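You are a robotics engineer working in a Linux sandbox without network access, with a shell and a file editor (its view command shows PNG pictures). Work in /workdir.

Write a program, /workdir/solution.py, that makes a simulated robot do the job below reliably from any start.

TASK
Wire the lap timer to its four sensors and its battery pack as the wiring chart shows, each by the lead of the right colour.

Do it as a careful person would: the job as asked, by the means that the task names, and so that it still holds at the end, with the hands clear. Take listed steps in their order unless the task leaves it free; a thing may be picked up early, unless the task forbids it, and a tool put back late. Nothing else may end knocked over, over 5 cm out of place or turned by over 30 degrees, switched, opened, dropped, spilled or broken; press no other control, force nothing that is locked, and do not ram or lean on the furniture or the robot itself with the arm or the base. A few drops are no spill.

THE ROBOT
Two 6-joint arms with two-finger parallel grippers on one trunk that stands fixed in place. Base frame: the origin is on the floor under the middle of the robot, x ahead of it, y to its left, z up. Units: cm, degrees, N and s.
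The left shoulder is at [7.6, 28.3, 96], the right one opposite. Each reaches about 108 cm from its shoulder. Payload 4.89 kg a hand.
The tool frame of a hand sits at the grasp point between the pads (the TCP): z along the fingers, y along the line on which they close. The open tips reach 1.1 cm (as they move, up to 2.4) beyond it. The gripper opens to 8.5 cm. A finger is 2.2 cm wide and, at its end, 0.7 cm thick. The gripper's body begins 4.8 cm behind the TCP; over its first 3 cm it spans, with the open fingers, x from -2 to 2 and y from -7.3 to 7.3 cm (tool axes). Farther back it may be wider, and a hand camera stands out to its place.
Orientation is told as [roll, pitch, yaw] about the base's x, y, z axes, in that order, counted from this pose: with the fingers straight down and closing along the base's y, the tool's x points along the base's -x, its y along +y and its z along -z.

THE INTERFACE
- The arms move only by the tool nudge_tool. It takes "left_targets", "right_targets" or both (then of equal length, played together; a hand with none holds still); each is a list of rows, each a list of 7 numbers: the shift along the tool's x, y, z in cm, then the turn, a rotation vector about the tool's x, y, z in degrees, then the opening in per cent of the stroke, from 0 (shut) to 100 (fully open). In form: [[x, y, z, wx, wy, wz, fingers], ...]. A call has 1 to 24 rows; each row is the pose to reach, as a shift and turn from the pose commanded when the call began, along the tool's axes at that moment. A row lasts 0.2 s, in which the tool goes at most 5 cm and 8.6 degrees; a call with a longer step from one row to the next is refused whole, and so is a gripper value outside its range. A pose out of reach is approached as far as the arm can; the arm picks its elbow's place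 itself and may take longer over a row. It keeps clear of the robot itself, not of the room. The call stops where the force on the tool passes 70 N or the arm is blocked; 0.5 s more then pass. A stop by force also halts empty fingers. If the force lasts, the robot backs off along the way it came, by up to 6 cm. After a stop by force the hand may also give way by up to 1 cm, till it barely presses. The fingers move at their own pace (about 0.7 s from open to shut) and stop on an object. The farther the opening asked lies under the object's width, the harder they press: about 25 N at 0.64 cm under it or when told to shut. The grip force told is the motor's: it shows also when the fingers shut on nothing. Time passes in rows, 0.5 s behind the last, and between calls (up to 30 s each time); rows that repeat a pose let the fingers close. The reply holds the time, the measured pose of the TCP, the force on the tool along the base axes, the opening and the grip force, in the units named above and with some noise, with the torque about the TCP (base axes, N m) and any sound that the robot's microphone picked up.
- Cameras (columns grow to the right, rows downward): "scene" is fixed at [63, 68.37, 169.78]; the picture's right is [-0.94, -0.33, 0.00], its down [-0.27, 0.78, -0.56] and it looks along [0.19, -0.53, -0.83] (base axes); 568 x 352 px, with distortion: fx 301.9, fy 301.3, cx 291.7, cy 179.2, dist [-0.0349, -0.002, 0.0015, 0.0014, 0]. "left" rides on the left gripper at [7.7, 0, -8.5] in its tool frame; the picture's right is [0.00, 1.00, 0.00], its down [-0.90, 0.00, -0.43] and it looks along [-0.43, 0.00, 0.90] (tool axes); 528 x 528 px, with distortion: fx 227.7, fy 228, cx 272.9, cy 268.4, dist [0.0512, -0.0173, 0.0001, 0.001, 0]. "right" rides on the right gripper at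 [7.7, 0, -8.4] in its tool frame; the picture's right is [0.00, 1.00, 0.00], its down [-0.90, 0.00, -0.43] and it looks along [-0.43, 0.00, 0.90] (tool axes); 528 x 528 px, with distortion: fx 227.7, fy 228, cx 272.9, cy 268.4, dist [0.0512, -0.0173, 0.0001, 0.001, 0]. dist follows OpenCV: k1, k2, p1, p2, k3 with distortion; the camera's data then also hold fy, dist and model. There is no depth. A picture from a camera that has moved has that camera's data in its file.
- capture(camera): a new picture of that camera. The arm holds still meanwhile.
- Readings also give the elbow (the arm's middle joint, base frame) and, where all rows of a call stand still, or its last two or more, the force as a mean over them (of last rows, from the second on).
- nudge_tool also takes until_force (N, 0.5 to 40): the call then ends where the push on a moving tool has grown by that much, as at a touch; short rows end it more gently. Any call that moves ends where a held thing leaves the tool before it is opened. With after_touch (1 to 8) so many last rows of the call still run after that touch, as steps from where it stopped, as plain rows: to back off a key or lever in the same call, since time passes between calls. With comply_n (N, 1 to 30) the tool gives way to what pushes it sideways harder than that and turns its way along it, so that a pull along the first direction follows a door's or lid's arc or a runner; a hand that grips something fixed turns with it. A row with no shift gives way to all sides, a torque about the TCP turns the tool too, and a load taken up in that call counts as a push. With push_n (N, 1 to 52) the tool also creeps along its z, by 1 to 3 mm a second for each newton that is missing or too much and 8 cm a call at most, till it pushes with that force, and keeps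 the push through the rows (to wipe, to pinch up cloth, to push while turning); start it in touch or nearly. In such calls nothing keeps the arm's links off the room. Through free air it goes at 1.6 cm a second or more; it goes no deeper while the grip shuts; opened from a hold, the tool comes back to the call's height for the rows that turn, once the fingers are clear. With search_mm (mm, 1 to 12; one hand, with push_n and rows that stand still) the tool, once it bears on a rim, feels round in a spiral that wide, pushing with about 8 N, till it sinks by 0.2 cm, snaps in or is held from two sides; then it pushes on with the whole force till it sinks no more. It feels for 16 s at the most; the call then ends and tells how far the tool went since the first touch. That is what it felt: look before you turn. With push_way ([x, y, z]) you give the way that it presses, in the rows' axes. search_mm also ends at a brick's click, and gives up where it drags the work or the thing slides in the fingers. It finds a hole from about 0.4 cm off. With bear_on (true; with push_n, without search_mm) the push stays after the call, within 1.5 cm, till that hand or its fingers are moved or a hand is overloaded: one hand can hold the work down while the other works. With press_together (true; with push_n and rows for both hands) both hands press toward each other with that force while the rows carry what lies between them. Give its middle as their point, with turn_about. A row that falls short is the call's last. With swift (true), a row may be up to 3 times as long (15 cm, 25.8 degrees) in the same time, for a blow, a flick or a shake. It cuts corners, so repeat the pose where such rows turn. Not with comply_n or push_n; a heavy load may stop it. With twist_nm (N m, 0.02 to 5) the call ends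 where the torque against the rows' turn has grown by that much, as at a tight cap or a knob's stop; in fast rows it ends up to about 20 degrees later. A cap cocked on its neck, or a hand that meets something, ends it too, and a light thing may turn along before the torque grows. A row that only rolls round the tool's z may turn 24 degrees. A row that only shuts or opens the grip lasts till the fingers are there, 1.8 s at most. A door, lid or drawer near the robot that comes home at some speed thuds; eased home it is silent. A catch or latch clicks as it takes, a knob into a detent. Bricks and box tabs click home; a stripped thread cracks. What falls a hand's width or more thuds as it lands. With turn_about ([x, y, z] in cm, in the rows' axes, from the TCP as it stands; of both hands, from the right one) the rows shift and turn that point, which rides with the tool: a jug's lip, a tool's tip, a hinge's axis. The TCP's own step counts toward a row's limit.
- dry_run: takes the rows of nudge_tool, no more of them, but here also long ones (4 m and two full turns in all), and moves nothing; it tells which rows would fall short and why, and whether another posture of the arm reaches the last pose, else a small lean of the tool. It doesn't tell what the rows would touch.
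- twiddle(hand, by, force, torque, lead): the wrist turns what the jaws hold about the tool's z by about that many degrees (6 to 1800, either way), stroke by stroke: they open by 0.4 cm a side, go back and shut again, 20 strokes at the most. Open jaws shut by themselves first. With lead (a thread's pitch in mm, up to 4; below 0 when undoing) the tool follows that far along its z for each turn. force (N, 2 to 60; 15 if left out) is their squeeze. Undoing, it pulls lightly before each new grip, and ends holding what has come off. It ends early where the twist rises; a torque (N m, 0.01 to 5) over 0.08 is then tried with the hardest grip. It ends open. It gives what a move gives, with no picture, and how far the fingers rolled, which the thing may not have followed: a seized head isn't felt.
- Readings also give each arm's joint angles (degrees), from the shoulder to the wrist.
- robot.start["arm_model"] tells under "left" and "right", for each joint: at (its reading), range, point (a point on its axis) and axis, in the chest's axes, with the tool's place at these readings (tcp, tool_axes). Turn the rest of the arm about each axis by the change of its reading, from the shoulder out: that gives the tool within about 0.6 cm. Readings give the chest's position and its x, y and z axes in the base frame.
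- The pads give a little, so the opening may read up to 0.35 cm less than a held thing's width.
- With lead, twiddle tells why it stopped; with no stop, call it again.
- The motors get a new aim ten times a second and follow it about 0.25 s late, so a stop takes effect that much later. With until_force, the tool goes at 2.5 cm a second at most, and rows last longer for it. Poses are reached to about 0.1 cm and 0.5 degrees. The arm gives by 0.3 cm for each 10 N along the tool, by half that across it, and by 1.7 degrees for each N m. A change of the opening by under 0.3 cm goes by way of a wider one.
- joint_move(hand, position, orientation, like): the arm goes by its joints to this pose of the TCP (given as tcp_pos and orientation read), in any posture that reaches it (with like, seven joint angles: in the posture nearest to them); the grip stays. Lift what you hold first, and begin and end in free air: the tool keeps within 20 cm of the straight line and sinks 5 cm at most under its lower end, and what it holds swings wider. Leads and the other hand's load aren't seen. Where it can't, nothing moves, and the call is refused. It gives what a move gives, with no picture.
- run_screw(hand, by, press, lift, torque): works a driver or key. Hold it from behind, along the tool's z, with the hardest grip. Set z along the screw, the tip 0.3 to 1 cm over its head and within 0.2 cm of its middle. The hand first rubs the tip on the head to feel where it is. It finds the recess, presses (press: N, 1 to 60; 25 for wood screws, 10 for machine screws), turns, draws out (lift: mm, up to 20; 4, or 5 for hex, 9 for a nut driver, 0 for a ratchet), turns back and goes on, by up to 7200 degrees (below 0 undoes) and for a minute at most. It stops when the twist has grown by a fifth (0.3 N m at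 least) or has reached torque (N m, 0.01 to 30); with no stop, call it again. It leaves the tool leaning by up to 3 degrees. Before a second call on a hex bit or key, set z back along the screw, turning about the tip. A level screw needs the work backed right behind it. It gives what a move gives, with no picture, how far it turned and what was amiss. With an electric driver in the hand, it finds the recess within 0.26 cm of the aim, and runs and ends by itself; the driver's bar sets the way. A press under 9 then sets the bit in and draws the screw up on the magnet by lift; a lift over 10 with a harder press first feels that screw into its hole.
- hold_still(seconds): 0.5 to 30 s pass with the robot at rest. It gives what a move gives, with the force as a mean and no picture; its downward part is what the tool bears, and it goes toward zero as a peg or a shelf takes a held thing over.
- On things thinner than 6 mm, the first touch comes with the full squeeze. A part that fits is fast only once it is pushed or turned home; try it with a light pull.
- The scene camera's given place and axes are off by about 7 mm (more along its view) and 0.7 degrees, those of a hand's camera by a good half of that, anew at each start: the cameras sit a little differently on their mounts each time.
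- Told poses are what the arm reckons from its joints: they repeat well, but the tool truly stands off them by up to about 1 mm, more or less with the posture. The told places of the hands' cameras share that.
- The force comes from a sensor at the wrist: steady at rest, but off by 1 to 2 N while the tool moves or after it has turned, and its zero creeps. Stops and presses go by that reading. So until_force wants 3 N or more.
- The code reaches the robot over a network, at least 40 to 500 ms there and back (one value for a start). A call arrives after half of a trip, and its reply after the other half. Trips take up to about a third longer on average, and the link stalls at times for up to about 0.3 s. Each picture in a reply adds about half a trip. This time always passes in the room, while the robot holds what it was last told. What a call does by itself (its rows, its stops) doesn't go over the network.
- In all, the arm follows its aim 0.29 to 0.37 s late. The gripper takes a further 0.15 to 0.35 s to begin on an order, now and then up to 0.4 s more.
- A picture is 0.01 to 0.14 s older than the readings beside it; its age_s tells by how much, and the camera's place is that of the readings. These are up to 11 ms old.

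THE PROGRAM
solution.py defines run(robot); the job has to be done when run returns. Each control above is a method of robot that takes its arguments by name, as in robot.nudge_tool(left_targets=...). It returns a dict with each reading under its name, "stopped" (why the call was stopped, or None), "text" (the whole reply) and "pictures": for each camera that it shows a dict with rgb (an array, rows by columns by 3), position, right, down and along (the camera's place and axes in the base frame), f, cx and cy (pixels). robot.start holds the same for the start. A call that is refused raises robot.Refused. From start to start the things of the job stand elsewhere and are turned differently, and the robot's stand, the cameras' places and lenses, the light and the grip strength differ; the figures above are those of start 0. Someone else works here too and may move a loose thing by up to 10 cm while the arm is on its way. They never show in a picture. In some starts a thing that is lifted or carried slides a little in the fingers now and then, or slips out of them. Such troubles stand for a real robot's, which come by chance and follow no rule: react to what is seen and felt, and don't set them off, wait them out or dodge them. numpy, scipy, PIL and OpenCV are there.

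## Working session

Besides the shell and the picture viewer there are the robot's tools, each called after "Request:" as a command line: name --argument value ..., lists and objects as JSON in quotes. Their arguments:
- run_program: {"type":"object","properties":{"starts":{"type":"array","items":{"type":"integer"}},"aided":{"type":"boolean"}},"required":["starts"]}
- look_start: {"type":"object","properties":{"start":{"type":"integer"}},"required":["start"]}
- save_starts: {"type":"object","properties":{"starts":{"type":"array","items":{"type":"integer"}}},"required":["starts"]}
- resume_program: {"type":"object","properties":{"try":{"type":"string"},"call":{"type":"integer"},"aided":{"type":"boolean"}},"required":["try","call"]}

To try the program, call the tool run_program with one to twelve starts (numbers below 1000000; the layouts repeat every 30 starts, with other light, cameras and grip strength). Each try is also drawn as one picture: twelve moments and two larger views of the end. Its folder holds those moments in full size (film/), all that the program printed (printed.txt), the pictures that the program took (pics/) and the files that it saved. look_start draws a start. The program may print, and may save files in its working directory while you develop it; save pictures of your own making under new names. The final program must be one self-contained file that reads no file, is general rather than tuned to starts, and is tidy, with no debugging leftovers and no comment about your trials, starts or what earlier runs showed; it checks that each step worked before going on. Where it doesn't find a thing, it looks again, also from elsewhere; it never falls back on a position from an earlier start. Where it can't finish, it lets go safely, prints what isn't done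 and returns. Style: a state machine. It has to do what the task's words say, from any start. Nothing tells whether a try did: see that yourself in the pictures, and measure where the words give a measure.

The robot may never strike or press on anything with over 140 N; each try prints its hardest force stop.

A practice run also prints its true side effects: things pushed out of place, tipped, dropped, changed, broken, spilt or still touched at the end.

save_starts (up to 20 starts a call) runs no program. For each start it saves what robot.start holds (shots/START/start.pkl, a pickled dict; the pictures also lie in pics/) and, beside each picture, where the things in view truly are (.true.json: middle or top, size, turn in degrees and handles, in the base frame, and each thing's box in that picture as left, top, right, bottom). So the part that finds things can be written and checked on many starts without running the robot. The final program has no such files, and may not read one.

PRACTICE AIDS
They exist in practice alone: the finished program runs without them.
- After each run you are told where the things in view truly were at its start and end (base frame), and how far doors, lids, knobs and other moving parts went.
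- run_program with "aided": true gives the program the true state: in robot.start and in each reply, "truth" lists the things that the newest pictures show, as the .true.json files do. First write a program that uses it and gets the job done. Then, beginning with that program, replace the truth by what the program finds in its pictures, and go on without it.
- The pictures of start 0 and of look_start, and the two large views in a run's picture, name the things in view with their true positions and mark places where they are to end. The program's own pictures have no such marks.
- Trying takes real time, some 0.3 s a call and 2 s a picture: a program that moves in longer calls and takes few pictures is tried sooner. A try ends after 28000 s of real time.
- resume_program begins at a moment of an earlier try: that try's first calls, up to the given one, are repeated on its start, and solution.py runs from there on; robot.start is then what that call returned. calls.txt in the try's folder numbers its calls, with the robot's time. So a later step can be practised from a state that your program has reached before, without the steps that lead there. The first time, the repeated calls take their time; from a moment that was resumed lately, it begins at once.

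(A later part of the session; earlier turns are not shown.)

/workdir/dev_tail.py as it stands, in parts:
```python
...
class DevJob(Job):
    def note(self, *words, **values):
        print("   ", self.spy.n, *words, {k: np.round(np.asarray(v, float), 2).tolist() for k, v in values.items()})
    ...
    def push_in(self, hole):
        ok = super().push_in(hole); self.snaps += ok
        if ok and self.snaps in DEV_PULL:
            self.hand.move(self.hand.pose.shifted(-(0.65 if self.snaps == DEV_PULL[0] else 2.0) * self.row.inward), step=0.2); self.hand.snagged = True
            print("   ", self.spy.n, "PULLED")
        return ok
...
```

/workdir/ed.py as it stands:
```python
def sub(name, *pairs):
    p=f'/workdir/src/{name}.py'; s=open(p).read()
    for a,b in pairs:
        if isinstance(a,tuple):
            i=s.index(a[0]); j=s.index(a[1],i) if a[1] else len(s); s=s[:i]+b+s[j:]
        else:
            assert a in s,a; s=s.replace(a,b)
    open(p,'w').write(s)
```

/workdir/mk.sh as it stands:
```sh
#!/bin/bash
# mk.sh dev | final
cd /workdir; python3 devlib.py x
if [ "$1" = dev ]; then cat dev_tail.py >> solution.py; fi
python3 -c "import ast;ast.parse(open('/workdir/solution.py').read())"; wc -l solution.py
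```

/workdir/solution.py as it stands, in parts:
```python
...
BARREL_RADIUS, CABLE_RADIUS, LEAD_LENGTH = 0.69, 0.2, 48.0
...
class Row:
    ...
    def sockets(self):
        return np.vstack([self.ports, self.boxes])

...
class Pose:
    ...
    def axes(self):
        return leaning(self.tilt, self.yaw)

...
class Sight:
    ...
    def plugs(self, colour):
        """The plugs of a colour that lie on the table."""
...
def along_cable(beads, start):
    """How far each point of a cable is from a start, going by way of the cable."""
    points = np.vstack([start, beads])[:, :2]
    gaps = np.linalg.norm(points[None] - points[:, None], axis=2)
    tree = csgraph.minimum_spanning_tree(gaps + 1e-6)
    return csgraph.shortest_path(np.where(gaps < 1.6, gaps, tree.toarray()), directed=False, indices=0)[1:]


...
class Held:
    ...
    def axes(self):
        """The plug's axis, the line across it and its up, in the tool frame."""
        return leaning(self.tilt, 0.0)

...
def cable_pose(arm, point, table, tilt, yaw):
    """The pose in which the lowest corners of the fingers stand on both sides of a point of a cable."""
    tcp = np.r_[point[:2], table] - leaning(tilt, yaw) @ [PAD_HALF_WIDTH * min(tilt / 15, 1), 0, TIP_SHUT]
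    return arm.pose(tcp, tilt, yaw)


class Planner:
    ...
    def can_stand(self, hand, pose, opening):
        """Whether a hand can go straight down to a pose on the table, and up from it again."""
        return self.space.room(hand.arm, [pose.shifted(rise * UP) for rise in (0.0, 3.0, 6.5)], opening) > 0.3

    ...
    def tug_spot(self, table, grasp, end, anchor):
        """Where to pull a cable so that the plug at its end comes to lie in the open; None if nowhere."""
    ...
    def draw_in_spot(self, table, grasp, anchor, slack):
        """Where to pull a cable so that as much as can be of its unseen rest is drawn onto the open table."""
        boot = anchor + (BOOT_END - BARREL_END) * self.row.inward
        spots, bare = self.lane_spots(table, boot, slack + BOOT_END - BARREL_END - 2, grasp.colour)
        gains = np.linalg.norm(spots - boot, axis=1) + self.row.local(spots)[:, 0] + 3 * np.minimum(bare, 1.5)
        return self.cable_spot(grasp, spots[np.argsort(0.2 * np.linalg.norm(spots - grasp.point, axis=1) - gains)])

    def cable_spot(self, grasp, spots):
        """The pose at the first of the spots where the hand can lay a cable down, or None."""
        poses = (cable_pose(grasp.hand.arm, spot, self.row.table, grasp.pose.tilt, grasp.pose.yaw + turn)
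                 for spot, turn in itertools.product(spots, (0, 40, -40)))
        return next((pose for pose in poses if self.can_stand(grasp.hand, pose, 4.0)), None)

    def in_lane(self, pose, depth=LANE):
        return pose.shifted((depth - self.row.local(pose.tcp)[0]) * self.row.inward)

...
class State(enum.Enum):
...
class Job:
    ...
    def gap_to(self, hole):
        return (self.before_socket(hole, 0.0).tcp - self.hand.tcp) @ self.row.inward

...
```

```bash
cd /workdir && cat src/e_space.py src/f_leads.py src/f_zheld.py
```

```text
# ---------------------------------------------------------------- where the hands can go

WRIST_BACK, WRIST_LINK, WRIST_OFFSET, ARM_STRETCH, WRIST_ROLL = 24.2, 10.0, 13.3, 80.3, 163.0


@dataclass
class Pose:
    """A place of the TCP, with the fingers leaning by tilt toward the heading yaw (not wrapped)."""
    tcp: np.ndarray
    tilt: float
    yaw: float

    def axes(self):
        return leaning(self.tilt, self.yaw)

    def shifted(self, shift):
        return Pose(self.tcp + shift, self.tilt, self.yaw)

    def at_height(self, z):
        return self.shifted((z - self.tcp[2]) * UP)

    def steps_to(self, goal, length, angle):
        """Poses from here to the goal, at most so far apart."""
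        turn = np.hypot(goal.tilt - self.tilt, goal.yaw - self.yaw)
        count = max(1, int(np.ceil(max(np.linalg.norm(goal.tcp - self.tcp) / length, turn / angle))))
        return [Pose(self.tcp + share * (goal.tcp - self.tcp), self.tilt + share * (goal.tilt - self.tilt),
                     self.yaw + share * (goal.yaw - self.yaw)) for share in np.arange(1, count + 1) / count]


@dataclass
class Solid:
    """A convex body: the points p with normals @ p <= offsets."""
    normals: np.ndarray
    offsets: np.ndarray

    @classmethod
    def block(cls, origin, yaw, depths, sides, heights):
        axes = np.array([heading(yaw), heading(yaw + 90), UP])
        bounds = np.array([depths, sides, heights], float) + (axes @ origin)[:, None]
        return cls(np.vstack([-axes, axes]), np.r_[-bounds[:, 0], bounds[:, 1]])

    def distance(self, points):
        return (points @ self.normals.T - self.offsets).max(axis=-1)

    def hides(self, eye, rays, margin):
        rates = rays @ self.normals.T
        crossings = (self.offsets + margin - self.normals @ eye) / np.where(rates == 0, 1e-9, rates)
        enters = np.where(rates < 0, crossings, 0.0).max(axis=-1)
        return enters < np.where(rates >= 0, crossings, np.inf).min(axis=-1)


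class Space:
    """What stands on the table: the devices, the chart, and the plugs that are in their sockets."""

    def __init__(self, row, chart):
        self.row, self.chart, self.plugged = row, chart, {}
        foot = row.point(0, 0, 0)
        self.devices = [Solid.block(foot, row.yaw, (0, 5), (-9, 9), (0, 11.3))]
        for side in row.local(row.boxes)[:, 1]:
            self.devices += [Solid.block(foot, row.yaw, (0, 5), (side - 2.75, side + 2.75), (0, 7)),
                             Solid.block(foot, row.yaw, (1.2, 3.8), (side - 1.6, side + 1.6), (7, 12))]
        depth, width, height = CHART_SIZE
        stand = Solid.block(chart[:3], chart[3], (-depth / 2, depth / 2), (-width / 2, width / 2), (-1, height))
        lean = np.radians(CHART_LEAN)
        normal = np.sin(lean) * UP - np.cos(lean) * heading(chart[3])
        self.stand = Solid(np.vstack([stand.normals, normal]),
                           np.r_[stand.offsets, normal @ on_chart(chart, 0.0, 0.0)[0]])

    @property
    def solids(self):
        plugs = [Solid.block(self.row.sockets[index], self.row.yaw, (BOOT_END - BARREL_END, 0), (-0.7, 0.7), (-0.7, 0.7))
                 for index in self.plugged]
        return self.devices + plugs + [self.stand]

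    def distance(self, points):
        """How far points are from the nearest solid; the loose chart is given a wider berth."""
        return np.min([solid.distance(points) - (1.0 if solid is self.stand else 0.0) for solid in self.solids], axis=0)

    def room(self, arm, poses, width):
        """The least gap that the hand and its wrist leave in these poses; below zero if one is out of reach."""
        hand, balls = hand_balls(width), []
        for pose in poses:
            wrist = arm.wrist(pose)
            if wrist is None:
                return -100.0
            balls += [np.c_[pose.tcp + hand[:, :3] @ pose.axes.T, hand[:, 3]], np.c_[wrist, np.full(len(wrist), 6.5)]]
        balls = np.vstack(balls)
        return float((self.distance(balls[:, :3]) - balls[:, 3]).min())

    def room_along(self, arm, poses, width):
        return self.room(arm, [step for first, last in zip(poses, poses[1:])
                               for step in first.steps_to(last, 1.5, 8.0)], width)


@dataclass
class Arm:
    """An arm's reach: side is 1 for the left and -1 for the right, base the point that it swings round."""
    side: int
    base: np.ndarray

    def bearing(self, pose):
        offset = pose.tcp - WRIST_BACK * pose.axes[:, 2] - self.base
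        return yaw_of(offset) + self.side * np.degrees(np.arcsin(min(1.0, WRIST_OFFSET / np.hypot(*offset[:2]))))

    def wrist(self, pose, spare=0.0):
        """The three joints of the wrist in a pose, or None unless it is in reach with so much to spare."""
        bearing = self.bearing(pose)
        across = heading(bearing + 90)
        last = pose.tcp - WRIST_BACK * pose.axes[:, 2]
        middle = last - WRIST_LINK * unit(np.cross(pose.axes[:, 2], across))
        first = middle + self.side * WRIST_OFFSET * across
        if np.linalg.norm(first - self.base) > ARM_STRETCH - spare or abs(pose.yaw - bearing) > WRIST_ROLL - 5 * spare:
            return None
        return np.array([first, middle, last])

    def reaches(self, pose, spare=0.0):
        return self.wrist(pose, spare) is not None

    def pose(self, tcp, tilt, yaw):
        """The pose with its yaw counted the way that the wrist can turn."""
        bearing = self.bearing(Pose(tcp, tilt, yaw))
        return Pose(tcp, tilt, bearing + wrap(yaw - bearing))
# ---------------------------------------------------------------- the leads on the table

# Tints are log(red / green) and log(green / blue); those of the leads are counted from that of the wood.
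WOOD_TINT = (0.2, 0.36)
LEAD_TINTS = {"red": (0.83, -0.19), "green": (-0.87, 0.22), "blue": (-0.6, -0.85),
              "yellow": (0.06, 1.1), "white": (-0.14, -0.25)}
UNSEEN, OFF_TABLE, BARE = -3, -2, -1

# The outline of a barrel: place along it, angle round it from where its front stands out, way out (along, across).
OUTLINE = np.array([(along, 90 * side, 0, side) for along in (-1.0, -0.35, 0.35, 1.0) for side in (-1, 1)]
                   + [(BARREL_END, angle, 1, 0) for angle in (-40, -15, 15, 40)]
                   + [(-BARREL_END, angle, -1, 0) for angle in (130, 145, 215, 230)])
# Places along a plug's axis (cable, boot, barrel, pin and beyond), and how dark and colour there speak for a plug.
SPINE, SPINE_DARK, SPINE_COLOUR = np.array([
    (-3.3, 0, 0.05), (-2.8, 0, 0.06), (-2.1, 0.11, 0), (-1.8, 0.11, 0), (-0.4, 0, 0.06), (0.4, 0, 0.06),
    (1.9, -0.08, -0.04), (2.8, 0, -0.06), (3.3, 0, -0.05)]).T


@dataclass
class Plug:
    colour: str
    middle: np.ndarray
    yaw: float
    score: float

    @property
    def spine(self):
        return self.middle + np.outer((-1.8, -0.9, 0, 0.9, 1.8), heading(self.yaw))


def ramp(values, low, high):
    return np.clip((values - low) / (high - low), 0, 1).astype(np.float32)


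def disc(radius):
    return cv2.getStructuringElement(cv2.MORPH_ELLIPSE, (2 * int(radius) + 1,) * 2)


def barrel_outline(middles, axes, eye):
    """Points on the outline of barrels as seen from the eye, and the way out of the outline at each."""
    middles, axes = middles[..., None, :], axes[..., None, :]
    ray = unit(middles - eye)
    across = unit(np.cross(axes, ray))
    proud = np.where((axes * ray).sum(axis=-1, keepdims=True) < 0, -1, 1) * np.cross(axes, across)
    along, angle, forward, sideways = OUTLINE.T[..., None]
    rim = np.cos(np.radians(angle)) * proud + np.sin(np.radians(angle)) * across
    return middles + along * axes + BARREL_RADIUS * rim, forward * np.cross(ray, across) + sideways * across


class Sight:
    """What a picture shows: how much of each lead's colour there is in each pixel, and where the table is."""

    def __init__(self, view, space):
        self.view, self.space = view, space
        level = np.log(cv2.GaussianBlur(view.rgb, (0, 0), 0.6) + 8)
        tint, level = level[..., :2] - level[..., 1:], level[..., 1]
        self.shown = self.unhidden()
        wood_tint, lit = np.array(WOOD_TINT), self.shown & (level > 3.6)
        for width in (0.2, 0.14, 0.1):
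            wood = lit & (np.linalg.norm(tint - wood_tint, axis=2) < width)
            wood_tint = np.median(tint[wood], axis=0) if wood.any() else wood_tint
        tint = tint - wood_tint
        level = level - self.spread(level * wood) / self.spread(wood)
        self.table = self.hull(wood)
        self.shares = {}
        for colour, lead_tint in LEAD_TINTS.items():
            size = np.linalg.norm(lead_tint)
            along = tint @ lead_tint / size
            across = np.abs(tint @ [lead_tint[1], -lead_tint[0]]) / size
            self.shares[colour] = ramp(along / size, 0.1, 0.65) * ramp(across - 0.25 * along, 0.12, 0.04)
        coloured = np.max([self.shares[colour] for colour in COLOURS if colour != "white"], axis=0)
        blue_fringe = ramp(cv2.dilate(self.shares["blue"], disc(4)), 0.5, 0.7) * ramp(level, 0.15, 0.02)
        self.shares["white"] = ramp(self.shares["white"], 0.3, 1.0) * ramp(level, -0.45, -0.15) * (1 - blue_fringe)
        self.dark = ramp(level, -0.3, -0.9) * (1 - coloured)

    def unhidden(self):
        height, width = self.view.grey.shape
        rays = self.view.rays(grid((1, 1), (3, 0), (0, 3), width // 3, height // 3))
        hidden = behind_hand(self.view, self.view.position + rays) | (rays[..., 2] > -0.2)
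        for solid in self.space.solids:
            hidden |= solid.hides(self.view.position, rays, 0.25)
        return cv2.resize(hidden.astype(np.float32), (width, height)) < 0.3

    @staticmethod
    def spread(image):
        small = cv2.resize(image.astype(np.float32), None, fx=0.125, fy=0.125, interpolation=cv2.INTER_AREA)
        blurred = cv2.GaussianBlur(small, (0, 0), 1.5) + 0.01 * cv2.GaussianBlur(small, (0, 0), 10)
        return cv2.resize(blurred, image.shape[::-1]) + 1e-9

    @staticmethod
    def hull(wood):
        patches = cv2.morphologyEx(wood.astype(np.uint8), cv2.MORPH_OPEN, disc(4))
        _, labels, sizes, _ = cv2.connectedComponentsWithStats(patches)
        patches = patches * (sizes[labels, cv2.CC_STAT_AREA] > 1500)
        table = np.zeros(wood.shape, np.uint8)
        if patches.any():
            cv2.fillConvexPoly(table, cv2.convexHull(cv2.findNonZero(patches)), 1)
        return cv2.erode(table, disc(3)) > 0

    def plug_scores(self, colour, places, gap):
        """How much the picture looks as if a plug lay on the table at these places (x, y, yaw)."""
        turn = np.radians(places[..., 2])
        axes = np.stack([np.cos(turn), np.sin(turn), 0 * turn], -1)
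        middles = np.concatenate([places[..., :2], 0 * places[..., 2:] + self.space.row.table + BARREL_RADIUS], -1)
        outline, outward = barrel_outline(middles, axes, self.view.position)
        inner, outer = self.view.project(outline - gap * outward), self.view.project(outline + gap * outward)
        spine = self.view.project(middles[..., None, :] + SPINE[:, None] * axes[..., None, :])
        share, dark = self.shares[colour] * self.shown, self.dark * self.shown
        edges = (sample(share, inner) - sample(share, outer)).mean(axis=-1)
        return 0.55 * edges + sample(dark, spine) @ SPINE_DARK + sample(share, spine) @ SPINE_COLOUR

    def best_place(self, colour, place, gap, step, count, turns):
        shifts = step * np.arange(-count, count + 1)
        places = place + np.stack(np.meshgrid(shifts, shifts, turns), -1).reshape(-1, 3)
        return places[self.plug_scores(colour, places, gap).argmax()]

    def plugs(self, colour):
        """The plugs of a colour that lie on the table."""
        blobs = cv2.morphologyEx((self.shares[colour] > 0.5).astype(np.uint8), cv2.MORPH_CLOSE, disc(3))
        thickness = cv2.distanceTransform(blobs * (self.shown & self.table), cv2.DIST_L2, 5)
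        rows, columns = np.nonzero((thickness > 1.8) & (thickness == cv2.dilate(thickness, disc(2))))
        if not len(rows):
            return []
        seeds = self.view.on_plane(np.c_[columns, rows], self.space.row.point(0, 0, BARREL_RADIUS), UP)
        radii = thickness[rows, columns] * ((seeds - self.view.position) @ self.view.axes[:, 2]) / self.view.lens[0, 0]
        near = np.linalg.norm(seeds - self.view.position, axis=1) < 60
        tried, found = [], []
        fitting = np.nonzero(near & (radii > 0.42) & (radii < 1.4))[0]
        for index in sorted(fitting, key=lambda index: abs(radii[index] - BARREL_RADIUS)):
            if len(tried) >= 12 or any(np.linalg.norm(seeds[index] - other) < 1.3 for other in tried):
                continue
            tried.append(seeds[index])
            rough = self.best_place(colour, np.r_[seeds[index, :2], 0.0], 0.3, 0.35, 3, np.arange(-180, 180, 15))
            for turn in (0, 180):
                place = self.best_place(colour, rough + [0, 0, turn], 0.2, 0.15, 3, np.arange(-15, 16, 5))
                place = self.best_place(colour, place, 0.15, 0.05, 2, np.arange(-4, 5, 2))
                middle = np.r_[place[:2], self.space.row.table + BARREL_RADIUS]
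                found.append(Plug(colour, middle, wrap(place[2]), float(self.plug_scores(colour, place[None], 0.22)[0])))
        return distinct([plug for plug in found if plug.score > 0.5])


def distinct(plugs):
    """The clearest of each group of sightings that overlap."""
    kept = []
    for plug in sorted(plugs, key=lambda plug: -plug.score):
        if all(np.linalg.norm(plug.spine[:, None] - other.spine, axis=2).min() > 0.8 for other in kept):
            kept.append(plug)
    return kept


class TableMap:
    """The table from above, put together from pictures: bare wood, cables by colour, and the loose plugs."""
    CELL, CORNER, SHAPE = 0.25, (-26.0, -80.0), (280, 680)

    def __init__(self, space):
        self.space, row = space, space.row
        self.points = grid(row.point(*self.CORNER, CABLE_RADIUS), self.CELL * row.leftward, self.CELL * row.inward,
                           *self.SHAPE[::-1])
        self.labels, self.ranges = np.full(self.SHAPE, UNSEEN), np.full(self.SHAPE, np.inf)
        self.plugs = []

    def add(self, sight):
        view = sight.view
        shares = np.array([sight.shares[colour] for colour in COLOURS])
        labels = np.where(shares.max(axis=0) > 0.4, shares.argmax(axis=0), BARE)
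        labels = np.where(sight.shown, np.where(sight.table, labels, OFF_TABLE), UNSEEN).astype(np.float32)
        plugs = [plug for colour in COLOURS for plug in sight.plugs(colour)]
        for plug in plugs:
            outline, outward = barrel_outline(plug.middle, heading(plug.yaw), view.position)
            pin = plug.middle + (PIN_END + 0.3) * heading(plug.yaw)
            corners = view.project(np.vstack([outline + 0.3 * outward, pin]))
            cv2.fillConvexPoly(labels, cv2.convexHull(np.round(corners).astype(np.int32)), UNSEEN)
        self.plugs = distinct(self.plugs + plugs)
        labels = sample(labels - UNSEEN, view.project(self.points), cv2.INTER_NEAREST).astype(int) + UNSEEN
        ranges = np.linalg.norm(self.points - view.position, axis=2)
        better = (labels != UNSEEN) & (ranges < self.ranges)
        self.labels[better], self.ranges[better] = labels[better], ranges[better]

    def at(self, image, points):
        cells = (self.space.row.local(points)[..., :2] - self.CORNER) / self.CELL
        return sample(image.astype(np.float32), cells[..., ::-1], cv2.INTER_NEAREST)

    def loose(self, colour):
        return [plug for plug in self.plugs if plug.colour == colour]

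    def bare_round(self, lifted=None):
        """For each cell the radius of the bare wood round it, once the lead of a colour is lifted."""
        bare = (self.labels == BARE) | (self.labels == COLOURS.index(lifted) if lifted else False)
        return cv2.distanceTransform(bare.astype(np.uint8), cv2.DIST_L2, 5) * self.CELL

    def clutter(self, middle, yaw, inner, outer):
        """How much cable (cm) and how many plugs lie where fingers would close on a thing from both sides."""
        along, across = np.meshgrid(np.arange(-1.6, 1.21, 0.2), np.arange(inner, outer, 0.2))
        points = middle + along[..., None] * heading(yaw) + np.multiply.outer([across, -across], heading(yaw + 90))
        cable = self.at(self.labels >= 0, points).sum() * 0.04 / (2 * CABLE_RADIUS)
        spines = [plug.spine for plug in self.plugs if np.linalg.norm((plug.middle - middle)[:2]) > 1.2]
        return cable + 6 * sum(np.linalg.norm((points[..., None, :] - spine)[..., :2], axis=-1).min() < BARREL_RADIUS
                               for spine in spines)

    def cable(self, colour):
        """Points along the cable of a colour, about 0.75 cm apart."""
        _, pieces, sizes, _ = cv2.connectedComponentsWithStats((self.labels == COLOURS.index(colour)).astype(np.uint8))
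        points = self.points[(pieces > 0) & (sizes[pieces, cv2.CC_STAT_AREA] >= 12)]
        beads = []
        while len(points) and len(beads) < 250:
            centre = points[np.linalg.norm(points - points[0], axis=1) < 0.6].mean(axis=0)
            beads.append(centre)
            points = points[np.linalg.norm(points - centre, axis=1) >= 0.6]
        return np.array(beads).reshape(-1, 3)


def along_cable(beads, start):
    """How far each point of a cable is from a start, going by way of the cable."""
    points = np.vstack([start, beads])[:, :2]
    gaps = np.linalg.norm(points[None] - points[:, None], axis=2)
    tree = csgraph.minimum_spanning_tree(gaps + 1e-6)
    return csgraph.shortest_path(np.where(gaps < 1.6, gaps, tree.toarray()), directed=False, indices=0)[1:]
def beyond(value, noise):
    """What is left of a measured change when as much as may be noise is taken off."""
    return value - np.clip(value, -noise, noise)


@dataclass
class Held:
    """How a plug lies in the fingers: its middle in the tool frame, and the hand's tilt at which it is level."""
    middle: np.ndarray
    tilt: float

    @property
    def axes(self):
        """The plug's axis, the line across it and its up, in the tool frame."""
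        return leaning(self.tilt, 0.0)

    def seen(self, view, colour):
        """The same, with both ends raised or lowered to where a picture shows them; None if it does not."""
        level = np.log(cv2.GaussianBlur(view.rgb, (0, 0), 0.6) + 5)
        tinted = (level[..., :2] - level[..., 1:]) @ unit(np.add(LEAD_TINTS[colour], WOOD_TINT)).astype(np.float32)
        like = level.mean(axis=2) if colour == "white" else tinted
        rises, angles, held = np.arange(-1.3, 1.31, 0.02), np.radians(np.arange(-50, 51, 10)), self
        for _ in range(3):
            axis, across, up = held.axes
            rim = np.outer(np.cos(angles), up) + np.outer(np.sin(angles), across)
            found = []
            for image, along, radius, share in ((like, BARREL_END, BARREL_RADIUS, 0.4),
                                                (like + level.max(axis=2), BOOT_END, CABLE_RADIUS, 1.0)):
                centres = held.middle + along * axis + rises[:, None, None] * up
                inner, outer = (sample(image, view.project(view.from_tool(centres + (radius + gap) * rim)))
                                for gap in (-0.1, 0.1))
                edge = np.sort(inner - outer, axis=1)[:, :7].mean(axis=1)
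                if edge.max() < 0.15:
                    return None
                clear = np.nonzero((edge == ndimage.maximum_filter(edge, 15)) & (edge >= share * edge.max()))[0]
                found.append(rises[clear[-1]])
            slope = (found[0] - found[1]) / (BARREL_END - BOOT_END)
            held = Held(held.middle + (found[0] - slope * BARREL_END) * up, held.tilt - np.degrees(np.arctan(slope)))
        rise = beyond((held.middle - self.middle) @ self.axes[2], 0.06)
        return Held(self.middle + rise * self.axes[2], self.tilt + beyond(held.tilt - self.tilt, 1.0))
```

```bash
cd /workdir && cat src/g_arms.py src/h_plan.py
```

```text
# ---------------------------------------------------------------- moving a hand

# The force sensor's zero shifts as the hand turns, so a call that is guarded by force turns only so far.
GUARDED_TURN = 20.0


class Hand:
    """One arm with its gripper and camera. It keeps the commanded pose, from which the rows are counted."""

    def __init__(self, robot, name):
        self.robot, self.name, self.reading = robot, name, robot.start
        base = np.add(robot.start["chest position"], robot.start["arm_model"][name]["point"][0])
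        self.arm = Arm(1 if name == "left" else -1, base)
        self.opening, self.mounts, self.snagged = STROKE, [], False
        self.settle()

    @property
    def tcp(self):
        return np.array(self.reading[self.name + "_tcp_pos"], float)

    @property
    def measured_axes(self):
        return rotation_of(self.reading[self.name + "_orientation"])

    @property
    def width(self):
        return float(self.reading[self.name + "_width"])

    def heard(self, sound):
        return any(sound in line for line in self.reading["text"].splitlines() if "heard" in line)

    def settle(self):
        """Count from where the hand is, after a move that did not end where it was told to."""
        self.axes = self.measured_axes
        yaw = yaw_of(self.axes[:, 1]) - 90
        tilt = np.degrees(np.arctan2(self.axes[:, 2] @ heading(yaw), -self.axes[2, 2]))
        self.pose = self.arm.pose(self.tcp, float(tilt), yaw)

    def play(self, poses, guard=None):
        """Go through the poses, one a row; False if the hand is stopped or falls short."""
        options = {"until_force": guard} if guard else {}
        percent = 100.0 * self.opening / STROKE
        while poses:
            turned = [np.linalg.norm(turn_between(self.axes, pose.axes)) for pose in poses[:20]]
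            count = next((index + 1 for index, turn in enumerate(turned) if guard and turn > GUARDED_TURN), 20)
            part, poses = poses[:count], poses[count:]
            rows = [[*map(float, (pose.tcp - self.pose.tcp) @ self.axes), *map(float, turn_between(self.axes, pose.axes)),
                     percent] for pose in part]
            try:
                self.reading = self.robot.nudge_tool(**{self.name + "_targets": rows}, **options)
            except self.robot.Refused:
                return False
            self.snagged |= self.heard("pop")
            self.pose, self.axes = part[-1], part[-1].axes
            short = (np.linalg.norm(self.tcp - self.pose.tcp) > 0.8
                     or np.linalg.norm(turn_between(self.axes, self.measured_axes)) > 4)
            if self.reading["stopped"] or short:
                self.settle()
                return False
        return True

    def move(self, *goals, step=4.0, guard=None):
        """Go through the goals in straight lines, pausing at each so that no corner is cut."""
        poses = []
        for start, goal in zip((self.pose,) + goals, goals):
            poses += start.steps_to(goal, step, 7.5) + [goal]
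        return self.play(poses, guard)

    def grip(self, opening):
        self.opening = opening
        self.play([self.pose] * 2)

    def look(self):
        picture = self.robot.capture(camera=self.name)["pictures"][self.name]
        if len(self.mounts) < 5 and self.width > STROKE - 0.2:
            mount = camera_mount(View(picture, self.tcp, self.measured_axes, self.width))
            self.mounts += [] if mount is None else [mount]
        mount = np.median(self.mounts, axis=0) if self.mounts else np.zeros(6)
        return View(picture, self.tcp, self.measured_axes, self.width, mount)
# ---------------------------------------------------------------- planning

HOVER, TRAVEL_HEIGHT, CARRY_HEIGHT, HIGH_SIDE = 5.0, 19.0, 8.5, 56.0
LANE, INNER_LANE = -11.5, -7.0
INSERT_TILTS, OTHER_TILTS = (20, 25, 15, 30, 10, 35), (0, 40)
FINGER_CLEARANCE, TUG_COST = 0.13, 7.0


@dataclass
class Grasp:
    """A way to take a plug, or its cable at some distance (trail) from it, and where to bring it."""
    hand: Hand
    pose: Pose
    opening: float
    colour: str
    point: np.ndarray
    cost: float
    plug: Plug = None
    backward: bool = False
    trail: float = 0.0
    socket: int = None
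    spot: Pose = None

    @property
    def hover(self):
        return self.pose.shifted(HOVER * UP)


def grasp_pose(arm, point, table, tilt, yaw):
    """The pose in which the fingers stand on the table on both sides of a barrel's middle."""
    axes = leaning(tilt, yaw)
    front, back = axes @ [-PAD_HALF_WIDTH, 0, TIP_SHUT], axes @ [PAD_HALF_WIDTH, 0, TIP_SHUT]
    tcp = point + 0.8 * heading(yaw) - front
    return arm.pose(np.r_[tcp[:2], table - back[2]], tilt, yaw)


def cable_pose(arm, point, table, tilt, yaw):
    """The pose in which the lowest corners of the fingers stand on both sides of a point of a cable."""
    tcp = np.r_[point[:2], table] - leaning(tilt, yaw) @ [PAD_HALF_WIDTH * min(tilt / 15, 1), 0, TIP_SHUT]
    return arm.pose(tcp, tilt, yaw)


class Planner:
    """Chooses grasps, places to lay a plug down, and routes."""

    def __init__(self, space, hands):
        self.space, self.row, self.hands = space, space.row, hands

    def insert_pose(self, hand, tilt, socket, gap):
        """About where a hand is when it holds a plug's pin so far before a socket."""
        middle = self.row.sockets[socket] - (PIN_END + gap) * self.row.inward
        return grasp_pose(hand.arm, middle, middle[2] - BARREL_RADIUS, tilt, self.row.yaw)

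    def can_insert(self, hand, tilt, socket):
        return tilt in INSERT_TILTS and hand.arm.reaches(self.insert_pose(hand, tilt, socket, -2.0), 0.5)

    def can_stand(self, hand, pose, opening):
        """Whether a hand can go straight down to a pose on the table, and up from it again."""
        return self.space.room(hand.arm, [pose.shifted(rise * UP) for rise in (0.0, 3.0, 6.5)], opening) > 0.3

    def nearest(self, sockets, point):
        return min(sockets, key=lambda index: np.linalg.norm(self.row.sockets[index] - point))

    def can_take(self, spot, yaw, socket):
        """Whether a hand could bring a plug that lies about there to a socket."""
        return any(self.can_insert(hand, tilt, socket) and all(
            self.can_stand(hand, grasp_pose(hand.arm, spot + shift * self.row.leftward, self.row.table, tilt, yaw), 4.0)
            for shift in (-3, 3)) for hand in self.hands for tilt in INSERT_TILTS)

    def plug_grasps(self, table, plug, socket, hands):
        """The ways to take a plug, the best first; each with the socket if the hand can bring it there."""
        grasps = []
        for opening in (2.9, 2.2):
            clutter = table.clutter(plug.middle, plug.yaw, BARREL_RADIUS + 0.15, opening / 2 + PAD_THICKNESS + 0.2)
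            for hand, tilt, backward in itertools.product(hands, INSERT_TILTS + OTHER_TILTS, (False, True)):
                pose = grasp_pose(hand.arm, plug.middle, self.row.table, tilt, plug.yaw + 180 * backward)
                if self.can_stand(hand, pose, opening):
                    direct = not backward and self.can_insert(hand, tilt, socket)
                    cost = (min(clutter, 8) + 3 * (not direct) + backward + abs(tilt - 20) / 20 + 0.5 * (opening < 2.5)
                            + 0.3 * (hand.arm.side * plug.middle[1] < 0) + 3 * (not hand.arm.reaches(pose.shifted(6.5 * UP), 1.0)))
                    grasps.append(Grasp(hand, pose, opening, plug.colour, plug.middle, cost, plug, backward,
                                        socket=socket if direct else None))
        return sorted(grasps, key=lambda grasp: grasp.cost)

    def cable_grasps(self, table, colour, end):
        """The ways to take a cable, the nearest to the end that is to be moved first."""
        beads = table.cable(colour)
        trails = along_cable(beads, end)
        for index in np.argsort(trails):
            bead = beads[index]
            near = beads[np.linalg.norm(beads - bead, axis=1) < 1.9]
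            if len(near) < 4 or any(np.linalg.norm(plug.middle - bead) < 4.2 for plug in table.plugs):
                continue
            yaw = yaw_of(np.linalg.svd(near - near.mean(axis=0))[2][0])
            if table.clutter(bead, yaw, 0.7, 2.2) > 0.5:
                continue
            hands = sorted(self.hands, key=lambda hand: abs(hand.arm.base[1] - bead[1]))
            for hand, skew, tilt, turn in itertools.product(hands, (0, 20, -20, 40, -40), (0, 15, 30), (0, 180)):
                pose, opening = cable_pose(hand.arm, bead, self.row.table, tilt, wrap(2 * yaw) / 2 + skew + turn), 2.6 + abs(skew) / 60
                if self.can_stand(hand, pose, opening):
                    yield Grasp(hand, pose, opening, colour, bead, TUG_COST, trail=float(trails[index]))
                    break

    def lane_spots(self, table, anchor, slack, lifted=None):
        """Places before the row, within the slack of what holds the lead's other end, with their bare radius."""
        spots = grid(self.row.point(-14, -60, 0), 1.5 * self.row.inward, 1.5 * self.row.leftward, 7, 81).reshape(-1, 3)
        if anchor is not None:
            spots = spots[np.linalg.norm(spots - anchor, axis=1) < slack]
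        return spots, table.at(table.bare_round(lifted), spots)

    def relay_spot(self, table, grasp, socket, anchor):
        """Where to lay a plug so that a hand can take it from there to its socket; None if nowhere."""
        spots, bare = self.lane_spots(table, anchor, LEAD_LENGTH - 12)
        costs = 2 * (4 - np.minimum(bare, 4)) + 0.02 * np.linalg.norm(spots - grasp.point, axis=1)
        for index, turn in itertools.product(np.argsort(costs), (0, 45, -45, 90, -90)):
            yaw = self.row.yaw + turn
            pose = grasp_pose(grasp.hand.arm, spots[index], self.row.table, grasp.pose.tilt, yaw + 180 * grasp.backward)
            if self.can_stand(grasp.hand, pose, 4.0) and self.can_take(spots[index], yaw, socket):
                return pose
        return None

    def landing_path(self, table, grasp, goal, socket):
        """Poses that set the far plug of a hanging lead down and drag it till it lies flat in the open; or None."""
        spots, bare = self.lane_spots(table, goal.tcp, LEAD_LENGTH - 9, grasp.colour)
        spans = (goal.tcp - spots) @ self.row.leftward
        costs = (8 - np.minimum(bare, 8) + 0.15 * np.abs(np.abs(spans) - (LEAD_LENGTH - 16))
                 + 0.06 * np.linalg.norm(spots - grasp.point, axis=1) + np.maximum(-9.5 - self.row.local(spots)[:, 0], 0))
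        paths = []
        for index in np.argsort(costs):
            along = np.sign(spans[index]) * self.row.leftward
            path = [self.high_pose(grasp, spots[index] - 11 * along),
                    self.in_lane(Pose(spots[index] + 25 * along + 31 * UP, 30.0, self.row.yaw), INNER_LANE)]
            if abs(path[0].tcp[1]) < HIGH_SIDE and all(grasp.hand.arm.reaches(pose, 0.5) for pose in path):
                if self.can_take(spots[index], yaw_of(-along), socket):
                    return path
                paths.append(path)
            if len(paths) > 25:
                break
        return paths[0] if paths else None

    def high_pose(self, grasp, spot):
        """The pose in which the far plug of a held lead hangs just over a spot."""
        droop = (-3.0 if grasp.backward else 2.0) * self.row.inward
        return Pose(spot + droop + (LEAD_LENGTH + 5) * UP, 30.0 if grasp.backward else 45.0, self.row.yaw)

    def lifting_path(self, table, grasp):
        """Poses that lift a lead along its own track and round the end of the row; none if it lies before the row."""
        depths, sides, _ = self.row.local(table.cable(grasp.colour)).T
        if not (depths > -2).any():
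            return []
        side, ends = np.median(sides[depths > -2]), self.row.local(self.row.boxes)[:, 1]
        side = max(side, ends.max() + 11) if side > 0 else min(side, ends.min() - 11)
        spot = self.row.point(-7, side, 0)
        return [self.high_pose(grasp, np.clip(spot, [0, -HIGH_SIDE, 0], [np.inf, HIGH_SIDE, np.inf]))]

    def tug_spot(self, table, grasp, end, anchor):
        """Where to pull a cable so that the plug at its end comes to lie in the open; None if nowhere."""
        spots, bare = self.lane_spots(table, anchor, LEAD_LENGTH - 6 - grasp.trail)
        spans = np.linalg.norm(end - spots, axis=1, keepdims=True)
        ends = spots + (end - spots) * np.minimum(grasp.trail / np.maximum(spans, 0.1), 1)
        costs = (10 - np.minimum(self.space.distance(ends), 10) + 3 - np.minimum(table.at(table.bare_round(), ends), 3)
                 + 1.5 - np.minimum(bare, 1.5) + 0.02 * np.linalg.norm(spots - grasp.point, axis=1))
        return self.cable_spot(grasp, [spots[index] for index in np.argsort(costs) if np.linalg.norm(ends[index] - end) > 6])

    def draw_in_spot(self, table, grasp, anchor, slack):
        """Where to pull a cable so that as much as can be of its unseen rest is drawn onto the open table."""
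        boot = anchor + (BOOT_END - BARREL_END) * self.row.inward
        spots, bare = self.lane_spots(table, boot, slack + BOOT_END - BARREL_END - 2, grasp.colour)
        gains = np.linalg.norm(spots - boot, axis=1) + self.row.local(spots)[:, 0] + 3 * np.minimum(bare, 1.5)
        return self.cable_spot(grasp, spots[np.argsort(0.2 * np.linalg.norm(spots - grasp.point, axis=1) - gains)])

    def cable_spot(self, grasp, spots):
        """The pose at the first of the spots where the hand can lay a cable down, or None."""
        poses = (cable_pose(grasp.hand.arm, spot, self.row.table, grasp.pose.tilt, grasp.pose.yaw + turn)
                 for spot, turn in itertools.product(spots, (0, 40, -40)))
        return next((pose for pose in poses if self.can_stand(grasp.hand, pose, 4.0)), None)

    def in_lane(self, pose, depth=LANE):
        return pose.shifted((depth - self.row.local(pose.tcp)[0]) * self.row.inward)

    def best_route(self, hand, routes, width, margin):
        """The first of the routes that leaves the margin, else the roomiest that touches nothing; or None."""
        best, most = None, 0.0
        for route in routes:
            room = self.space.room_along(hand.arm, [hand.pose] + route, width)
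            if room > most:
                best, most = route, room
            if room >= margin:
                break
        return best

    def travel_route(self, hand, goal, width):
        """Poses that bring an empty hand to the goal over the devices and round the chart."""
        height = self.row.table + TRAVEL_HEIGHT
        first, last = (pose.at_height(max(pose.tcp[2], height)) for pose in (hand.pose, goal))
        back = [pose.shifted(-6 * self.row.inward) for pose in (first, last)]
        lane = [self.in_lane(pose) for pose in (first, last)]
        middles = [[first, last], [first, back[1]], [back[0], last], back, [first, lane[1]], [lane[0], last],
                   [first] + lane + [last], [back[0]] + lane + [back[1]]]
        ends = self.space.room(hand.arm, [hand.pose, goal], width)
        return self.best_route(hand, [middle + [goal] for middle in middles], width, min(1.5, ends - 0.2))

    def ways_out(self, hand):
        """Ways to lift a held lead off the table and, as far as need be, away from the row's end and the chart."""
        outward = np.sign(self.row.local(hand.pose.tcp)[1]) * self.row.leftward
        for height, aside in itertools.product((CARRY_HEIGHT, 11.0, 15.0), (0, 5, 10, 16)):
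            lifted = hand.pose.at_height(max(hand.pose.tcp[2], self.row.table + height))
            yield [lifted, lifted.shifted(aside * outward)]

    def best_carry(self, hand, routes):
        return self.best_route(hand, routes, 1.4, min(2.0, self.space.room(hand.arm, [hand.pose], 1.4) - 0.1))

    def low_route(self, hand, goal):
        """Poses that bring a lead low round the row's end and along the lane before it, to end over the goal."""
        last = goal.at_height(self.row.table + CARRY_HEIGHT)
        routes = []
        for way in self.ways_out(hand):
            front = self.in_lane(way[-1]).at_height(min(way[-1].tcp[2], self.row.table + 11))
            middles = [[Pose(front.tcp, goal.tilt, goal.yaw)], [front]]
            if self.row.local(hand.pose.tcp)[0] < -6:
                middles.insert(0, [])
            routes += [way + middle + [self.in_lane(goal).at_height(front.tcp[2]), last] for middle in middles]
        return self.best_carry(hand, routes)

    def high_route(self, table, grasp, goal, far_socket):
        """Poses that peel a free lead off the table and off other leads, land its far plug and end over the goal."""
        landing = self.landing_path(table, grasp, goal, far_socket)
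        if landing is None:
            return None
        last = goal.at_height(self.row.table + CARRY_HEIGHT)
        path = self.lifting_path(table, grasp) + landing + [self.in_lane(last, INNER_LANE).shifted(2 * UP), last]
        return self.best_carry(grasp.hand, [way + path for way in self.ways_out(grasp.hand)])
```

```bash
cd /workdir && cp -r src tmp/src_before_final && python3 - <<'E'
from ed import sub
sub('i_job',
("""        runs_out_of_sight = anchor is not None and not plugs and lengths.max() < LEAD_LENGTH - 5
""",""),
("""            if runs_out_of_sight:
                grasp.spot = self.planner.draw_in_spot(self.table, grasp, anchor, lengths.max() - grasp.trail)
            else:
                grasp.spot = self.planner.tug_spot(self.table, grasp, end, anchor)
""","""            grasp.spot = self.planner.tug_spot(self.table, grasp, end, anchor)
"""),
("""        lengths = along_cable(beads, beads[0] if anchor is None else anchor)
        end = plugs[0].middle if plugs else beads[lengths.argmax()]
""","""        end = plugs[0].middle if plugs else beads[along_cable(beads, beads[0] if anchor is None else anchor).argmax()]
"""),
("""            before = self.held
""",""),
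("""            self.note("aim", hole=hole - self.row.sockets[socket], seen=seen is not None, rise=(self.held.middle - before.middle) @ before.axes[2], pitch=before.tilt - self.held.tilt if before is not self.held else np.nan)
""",""),
("""            snapped = self.push_in(hole)
            gap = self.gap_to(hole)
            self.note("push", gap=gap)
            if snapped:
                self.space.plugged[socket] = self.colour
                return State.LET_GO
""","""            if self.push_in(hole):
                self.space.plugged[socket] = self.colour
                return State.LET_GO
            gap = self.gap_to(hole)
"""),
("""    def note(self, *words, **values):
        pass

""",""))
sub('h_plan',
(("        return self.cable_spot(grasp, [spots[index] for index in np.argsort(costs) if","    def in_lane("),
"""        for index, turn in itertools.product(np.argsort(costs), (0, 40, -40)):
            if np.linalg.norm(ends[index] - end) > 6:
                pose = cable_pose(grasp.hand.arm, spots[index], self.row.table, grasp.pose.tilt, grasp.pose.yaw + turn)
                if self.can_stand(grasp.hand, pose, 4.0):
                    return pose
        return None

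"""))
E
sed -i 's/^DEV_DROPS, DEV_EDGE, DEV_PULL = .*/DEV_DROPS, DEV_EDGE, DEV_PULL = 0, (), ()/' dev_tail.py
python3 - <<'E'
import re
p='/workdir/dev_tail.py'; s=open(p).read()
s=s.replace("""        ok = super().push_in(hole); self.snaps += ok
""","""        ok = super().push_in(hole); self.snaps += ok
        self.note("push", gap=self.gap_to(hole), hole=hole - self.row.sockets[self.grasp.socket], tilt=self.held.tilt - self.grasp.pose.tilt, ok=ok)
""")
open(p,'w').write(s)
E
./mk.sh final && (python3 -m pyflakes solution.py 2>/dev/null || echo no pyflakes) ; awk 'length>125' solution.py | wc -l; awk '{ if (length>m) m=length } END {print m}' solution.py; cat odd.sh; cat devlib.py | head -40
```

```text
1559 solution.py
no pyflakes
4
135
#!/bin/bash
# only the lines of dev.txt that are not a plain pick + snap
python3 show.py "$@" | grep -vE "^[0-9]+ t=[0-9]+ [a-z]+ [a-z]+ plug [^|]*\| [0-9]+ picked[^|]*\| [0-9]+ aim[^|]*\| [0-9]+ SNAP gap: [-0-9.]+$|^blue: |^All five|^$" | sed -E 's/ cost: [0-9.]+ tilt: [0-9.]+//; s/ t=[0-9]+//' | cut -c1-300
import pickle,glob,sys,importlib,numpy as np,cv2
from PIL import Image
def build(out='/workdir/sol.py'):
    src='\n\n'.join(open(f).read().rstrip()+'\n' for f in sorted(glob.glob('/workdir/src/*.py')))
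    open(out,'w').write(src)
build()
import sol as S
SURVEY=(1,2,5,6,8,12,14,17,22,23,24,27)
def survey(s): return pickle.load(open(f'/workdir/runs/009_start{s}/shots.pkl','rb'))
def view(sh,offset=(0,)*6):
    r=sh['reading'];a=sh['arm']
    return S.View(sh['pic'],r[a+'_tcp_pos'],S.rotation_of(r[a+'_orientation']),r[a+'_width'],offset)
def save(im,name='a'): Image.fromarray(np.clip(im,0,255).astype(np.uint8)).save(f'/workdir/tmp/{name}.png')
def tile(ims,cols):
    h=max(i.shape[0] for i in ims);w=max(i.shape[1] for i in ims)
    W=np.zeros((h*((len(ims)+cols-1)//cols),w*cols,3),np.float32)
    for k,m in enumerate(ims):
        if m.ndim==2: m=np.dstack([m]*3)
        W[(k//cols)*h:(k//cols)*h+m.shape[0],(k%cols)*w:(k%cols)*w+m.shape[1]]=m
    return W
if __name__=='__main__' and len(sys.argv)>1: build('/workdir/solution.py')
PAL=np.array([(0,0,0),(60,0,60),(110,90,60),(255,0,0),(0,255,0),(0,110,255),(255,255,0),(255,255,255)],np.float32)
def draw_map(m):
    im=PAL[m.labels+3].copy()
    def px(p): c=(m.space.row.local(p)[:2]-m.CORNER)/m.CELL; return (int(c[1]),int(c[0]))
    for p in m.plugs:
        col=tuple(map(float,PAL[3+S.COLOURS.index(p.colour)]))
        cv2.line(im,px(p.middle-S.heading(p.yaw)),px(p.middle+S.heading(p.yaw)),col,5); cv2.line(im,px(p.middle),px(p.middle+3*S.heading(p.yaw)),(255,0,255),1)
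    return im[::-1,::-1]
def load(run):
    d=pickle.load(open(f'/workdir/runs/{run}/log.pkl','rb'))
    d['Row']=S.Row(*d['row']) if d['row'] else None
    d['space']=S.Space(d['Row'],d['chart']) if d['chart'] is not None else None
    d['by']={e['n']:e for e in d['log']}
    return d
def logview(d,e):
    m=d['mounts'][e['arm']]
    return view(e,np.median(m,0) if m else np.zeros(6))
def maps(run,which=None,cols=4,crop=(slice(60,280),slice(30,650))):
    d=load(run); ims=[]
```

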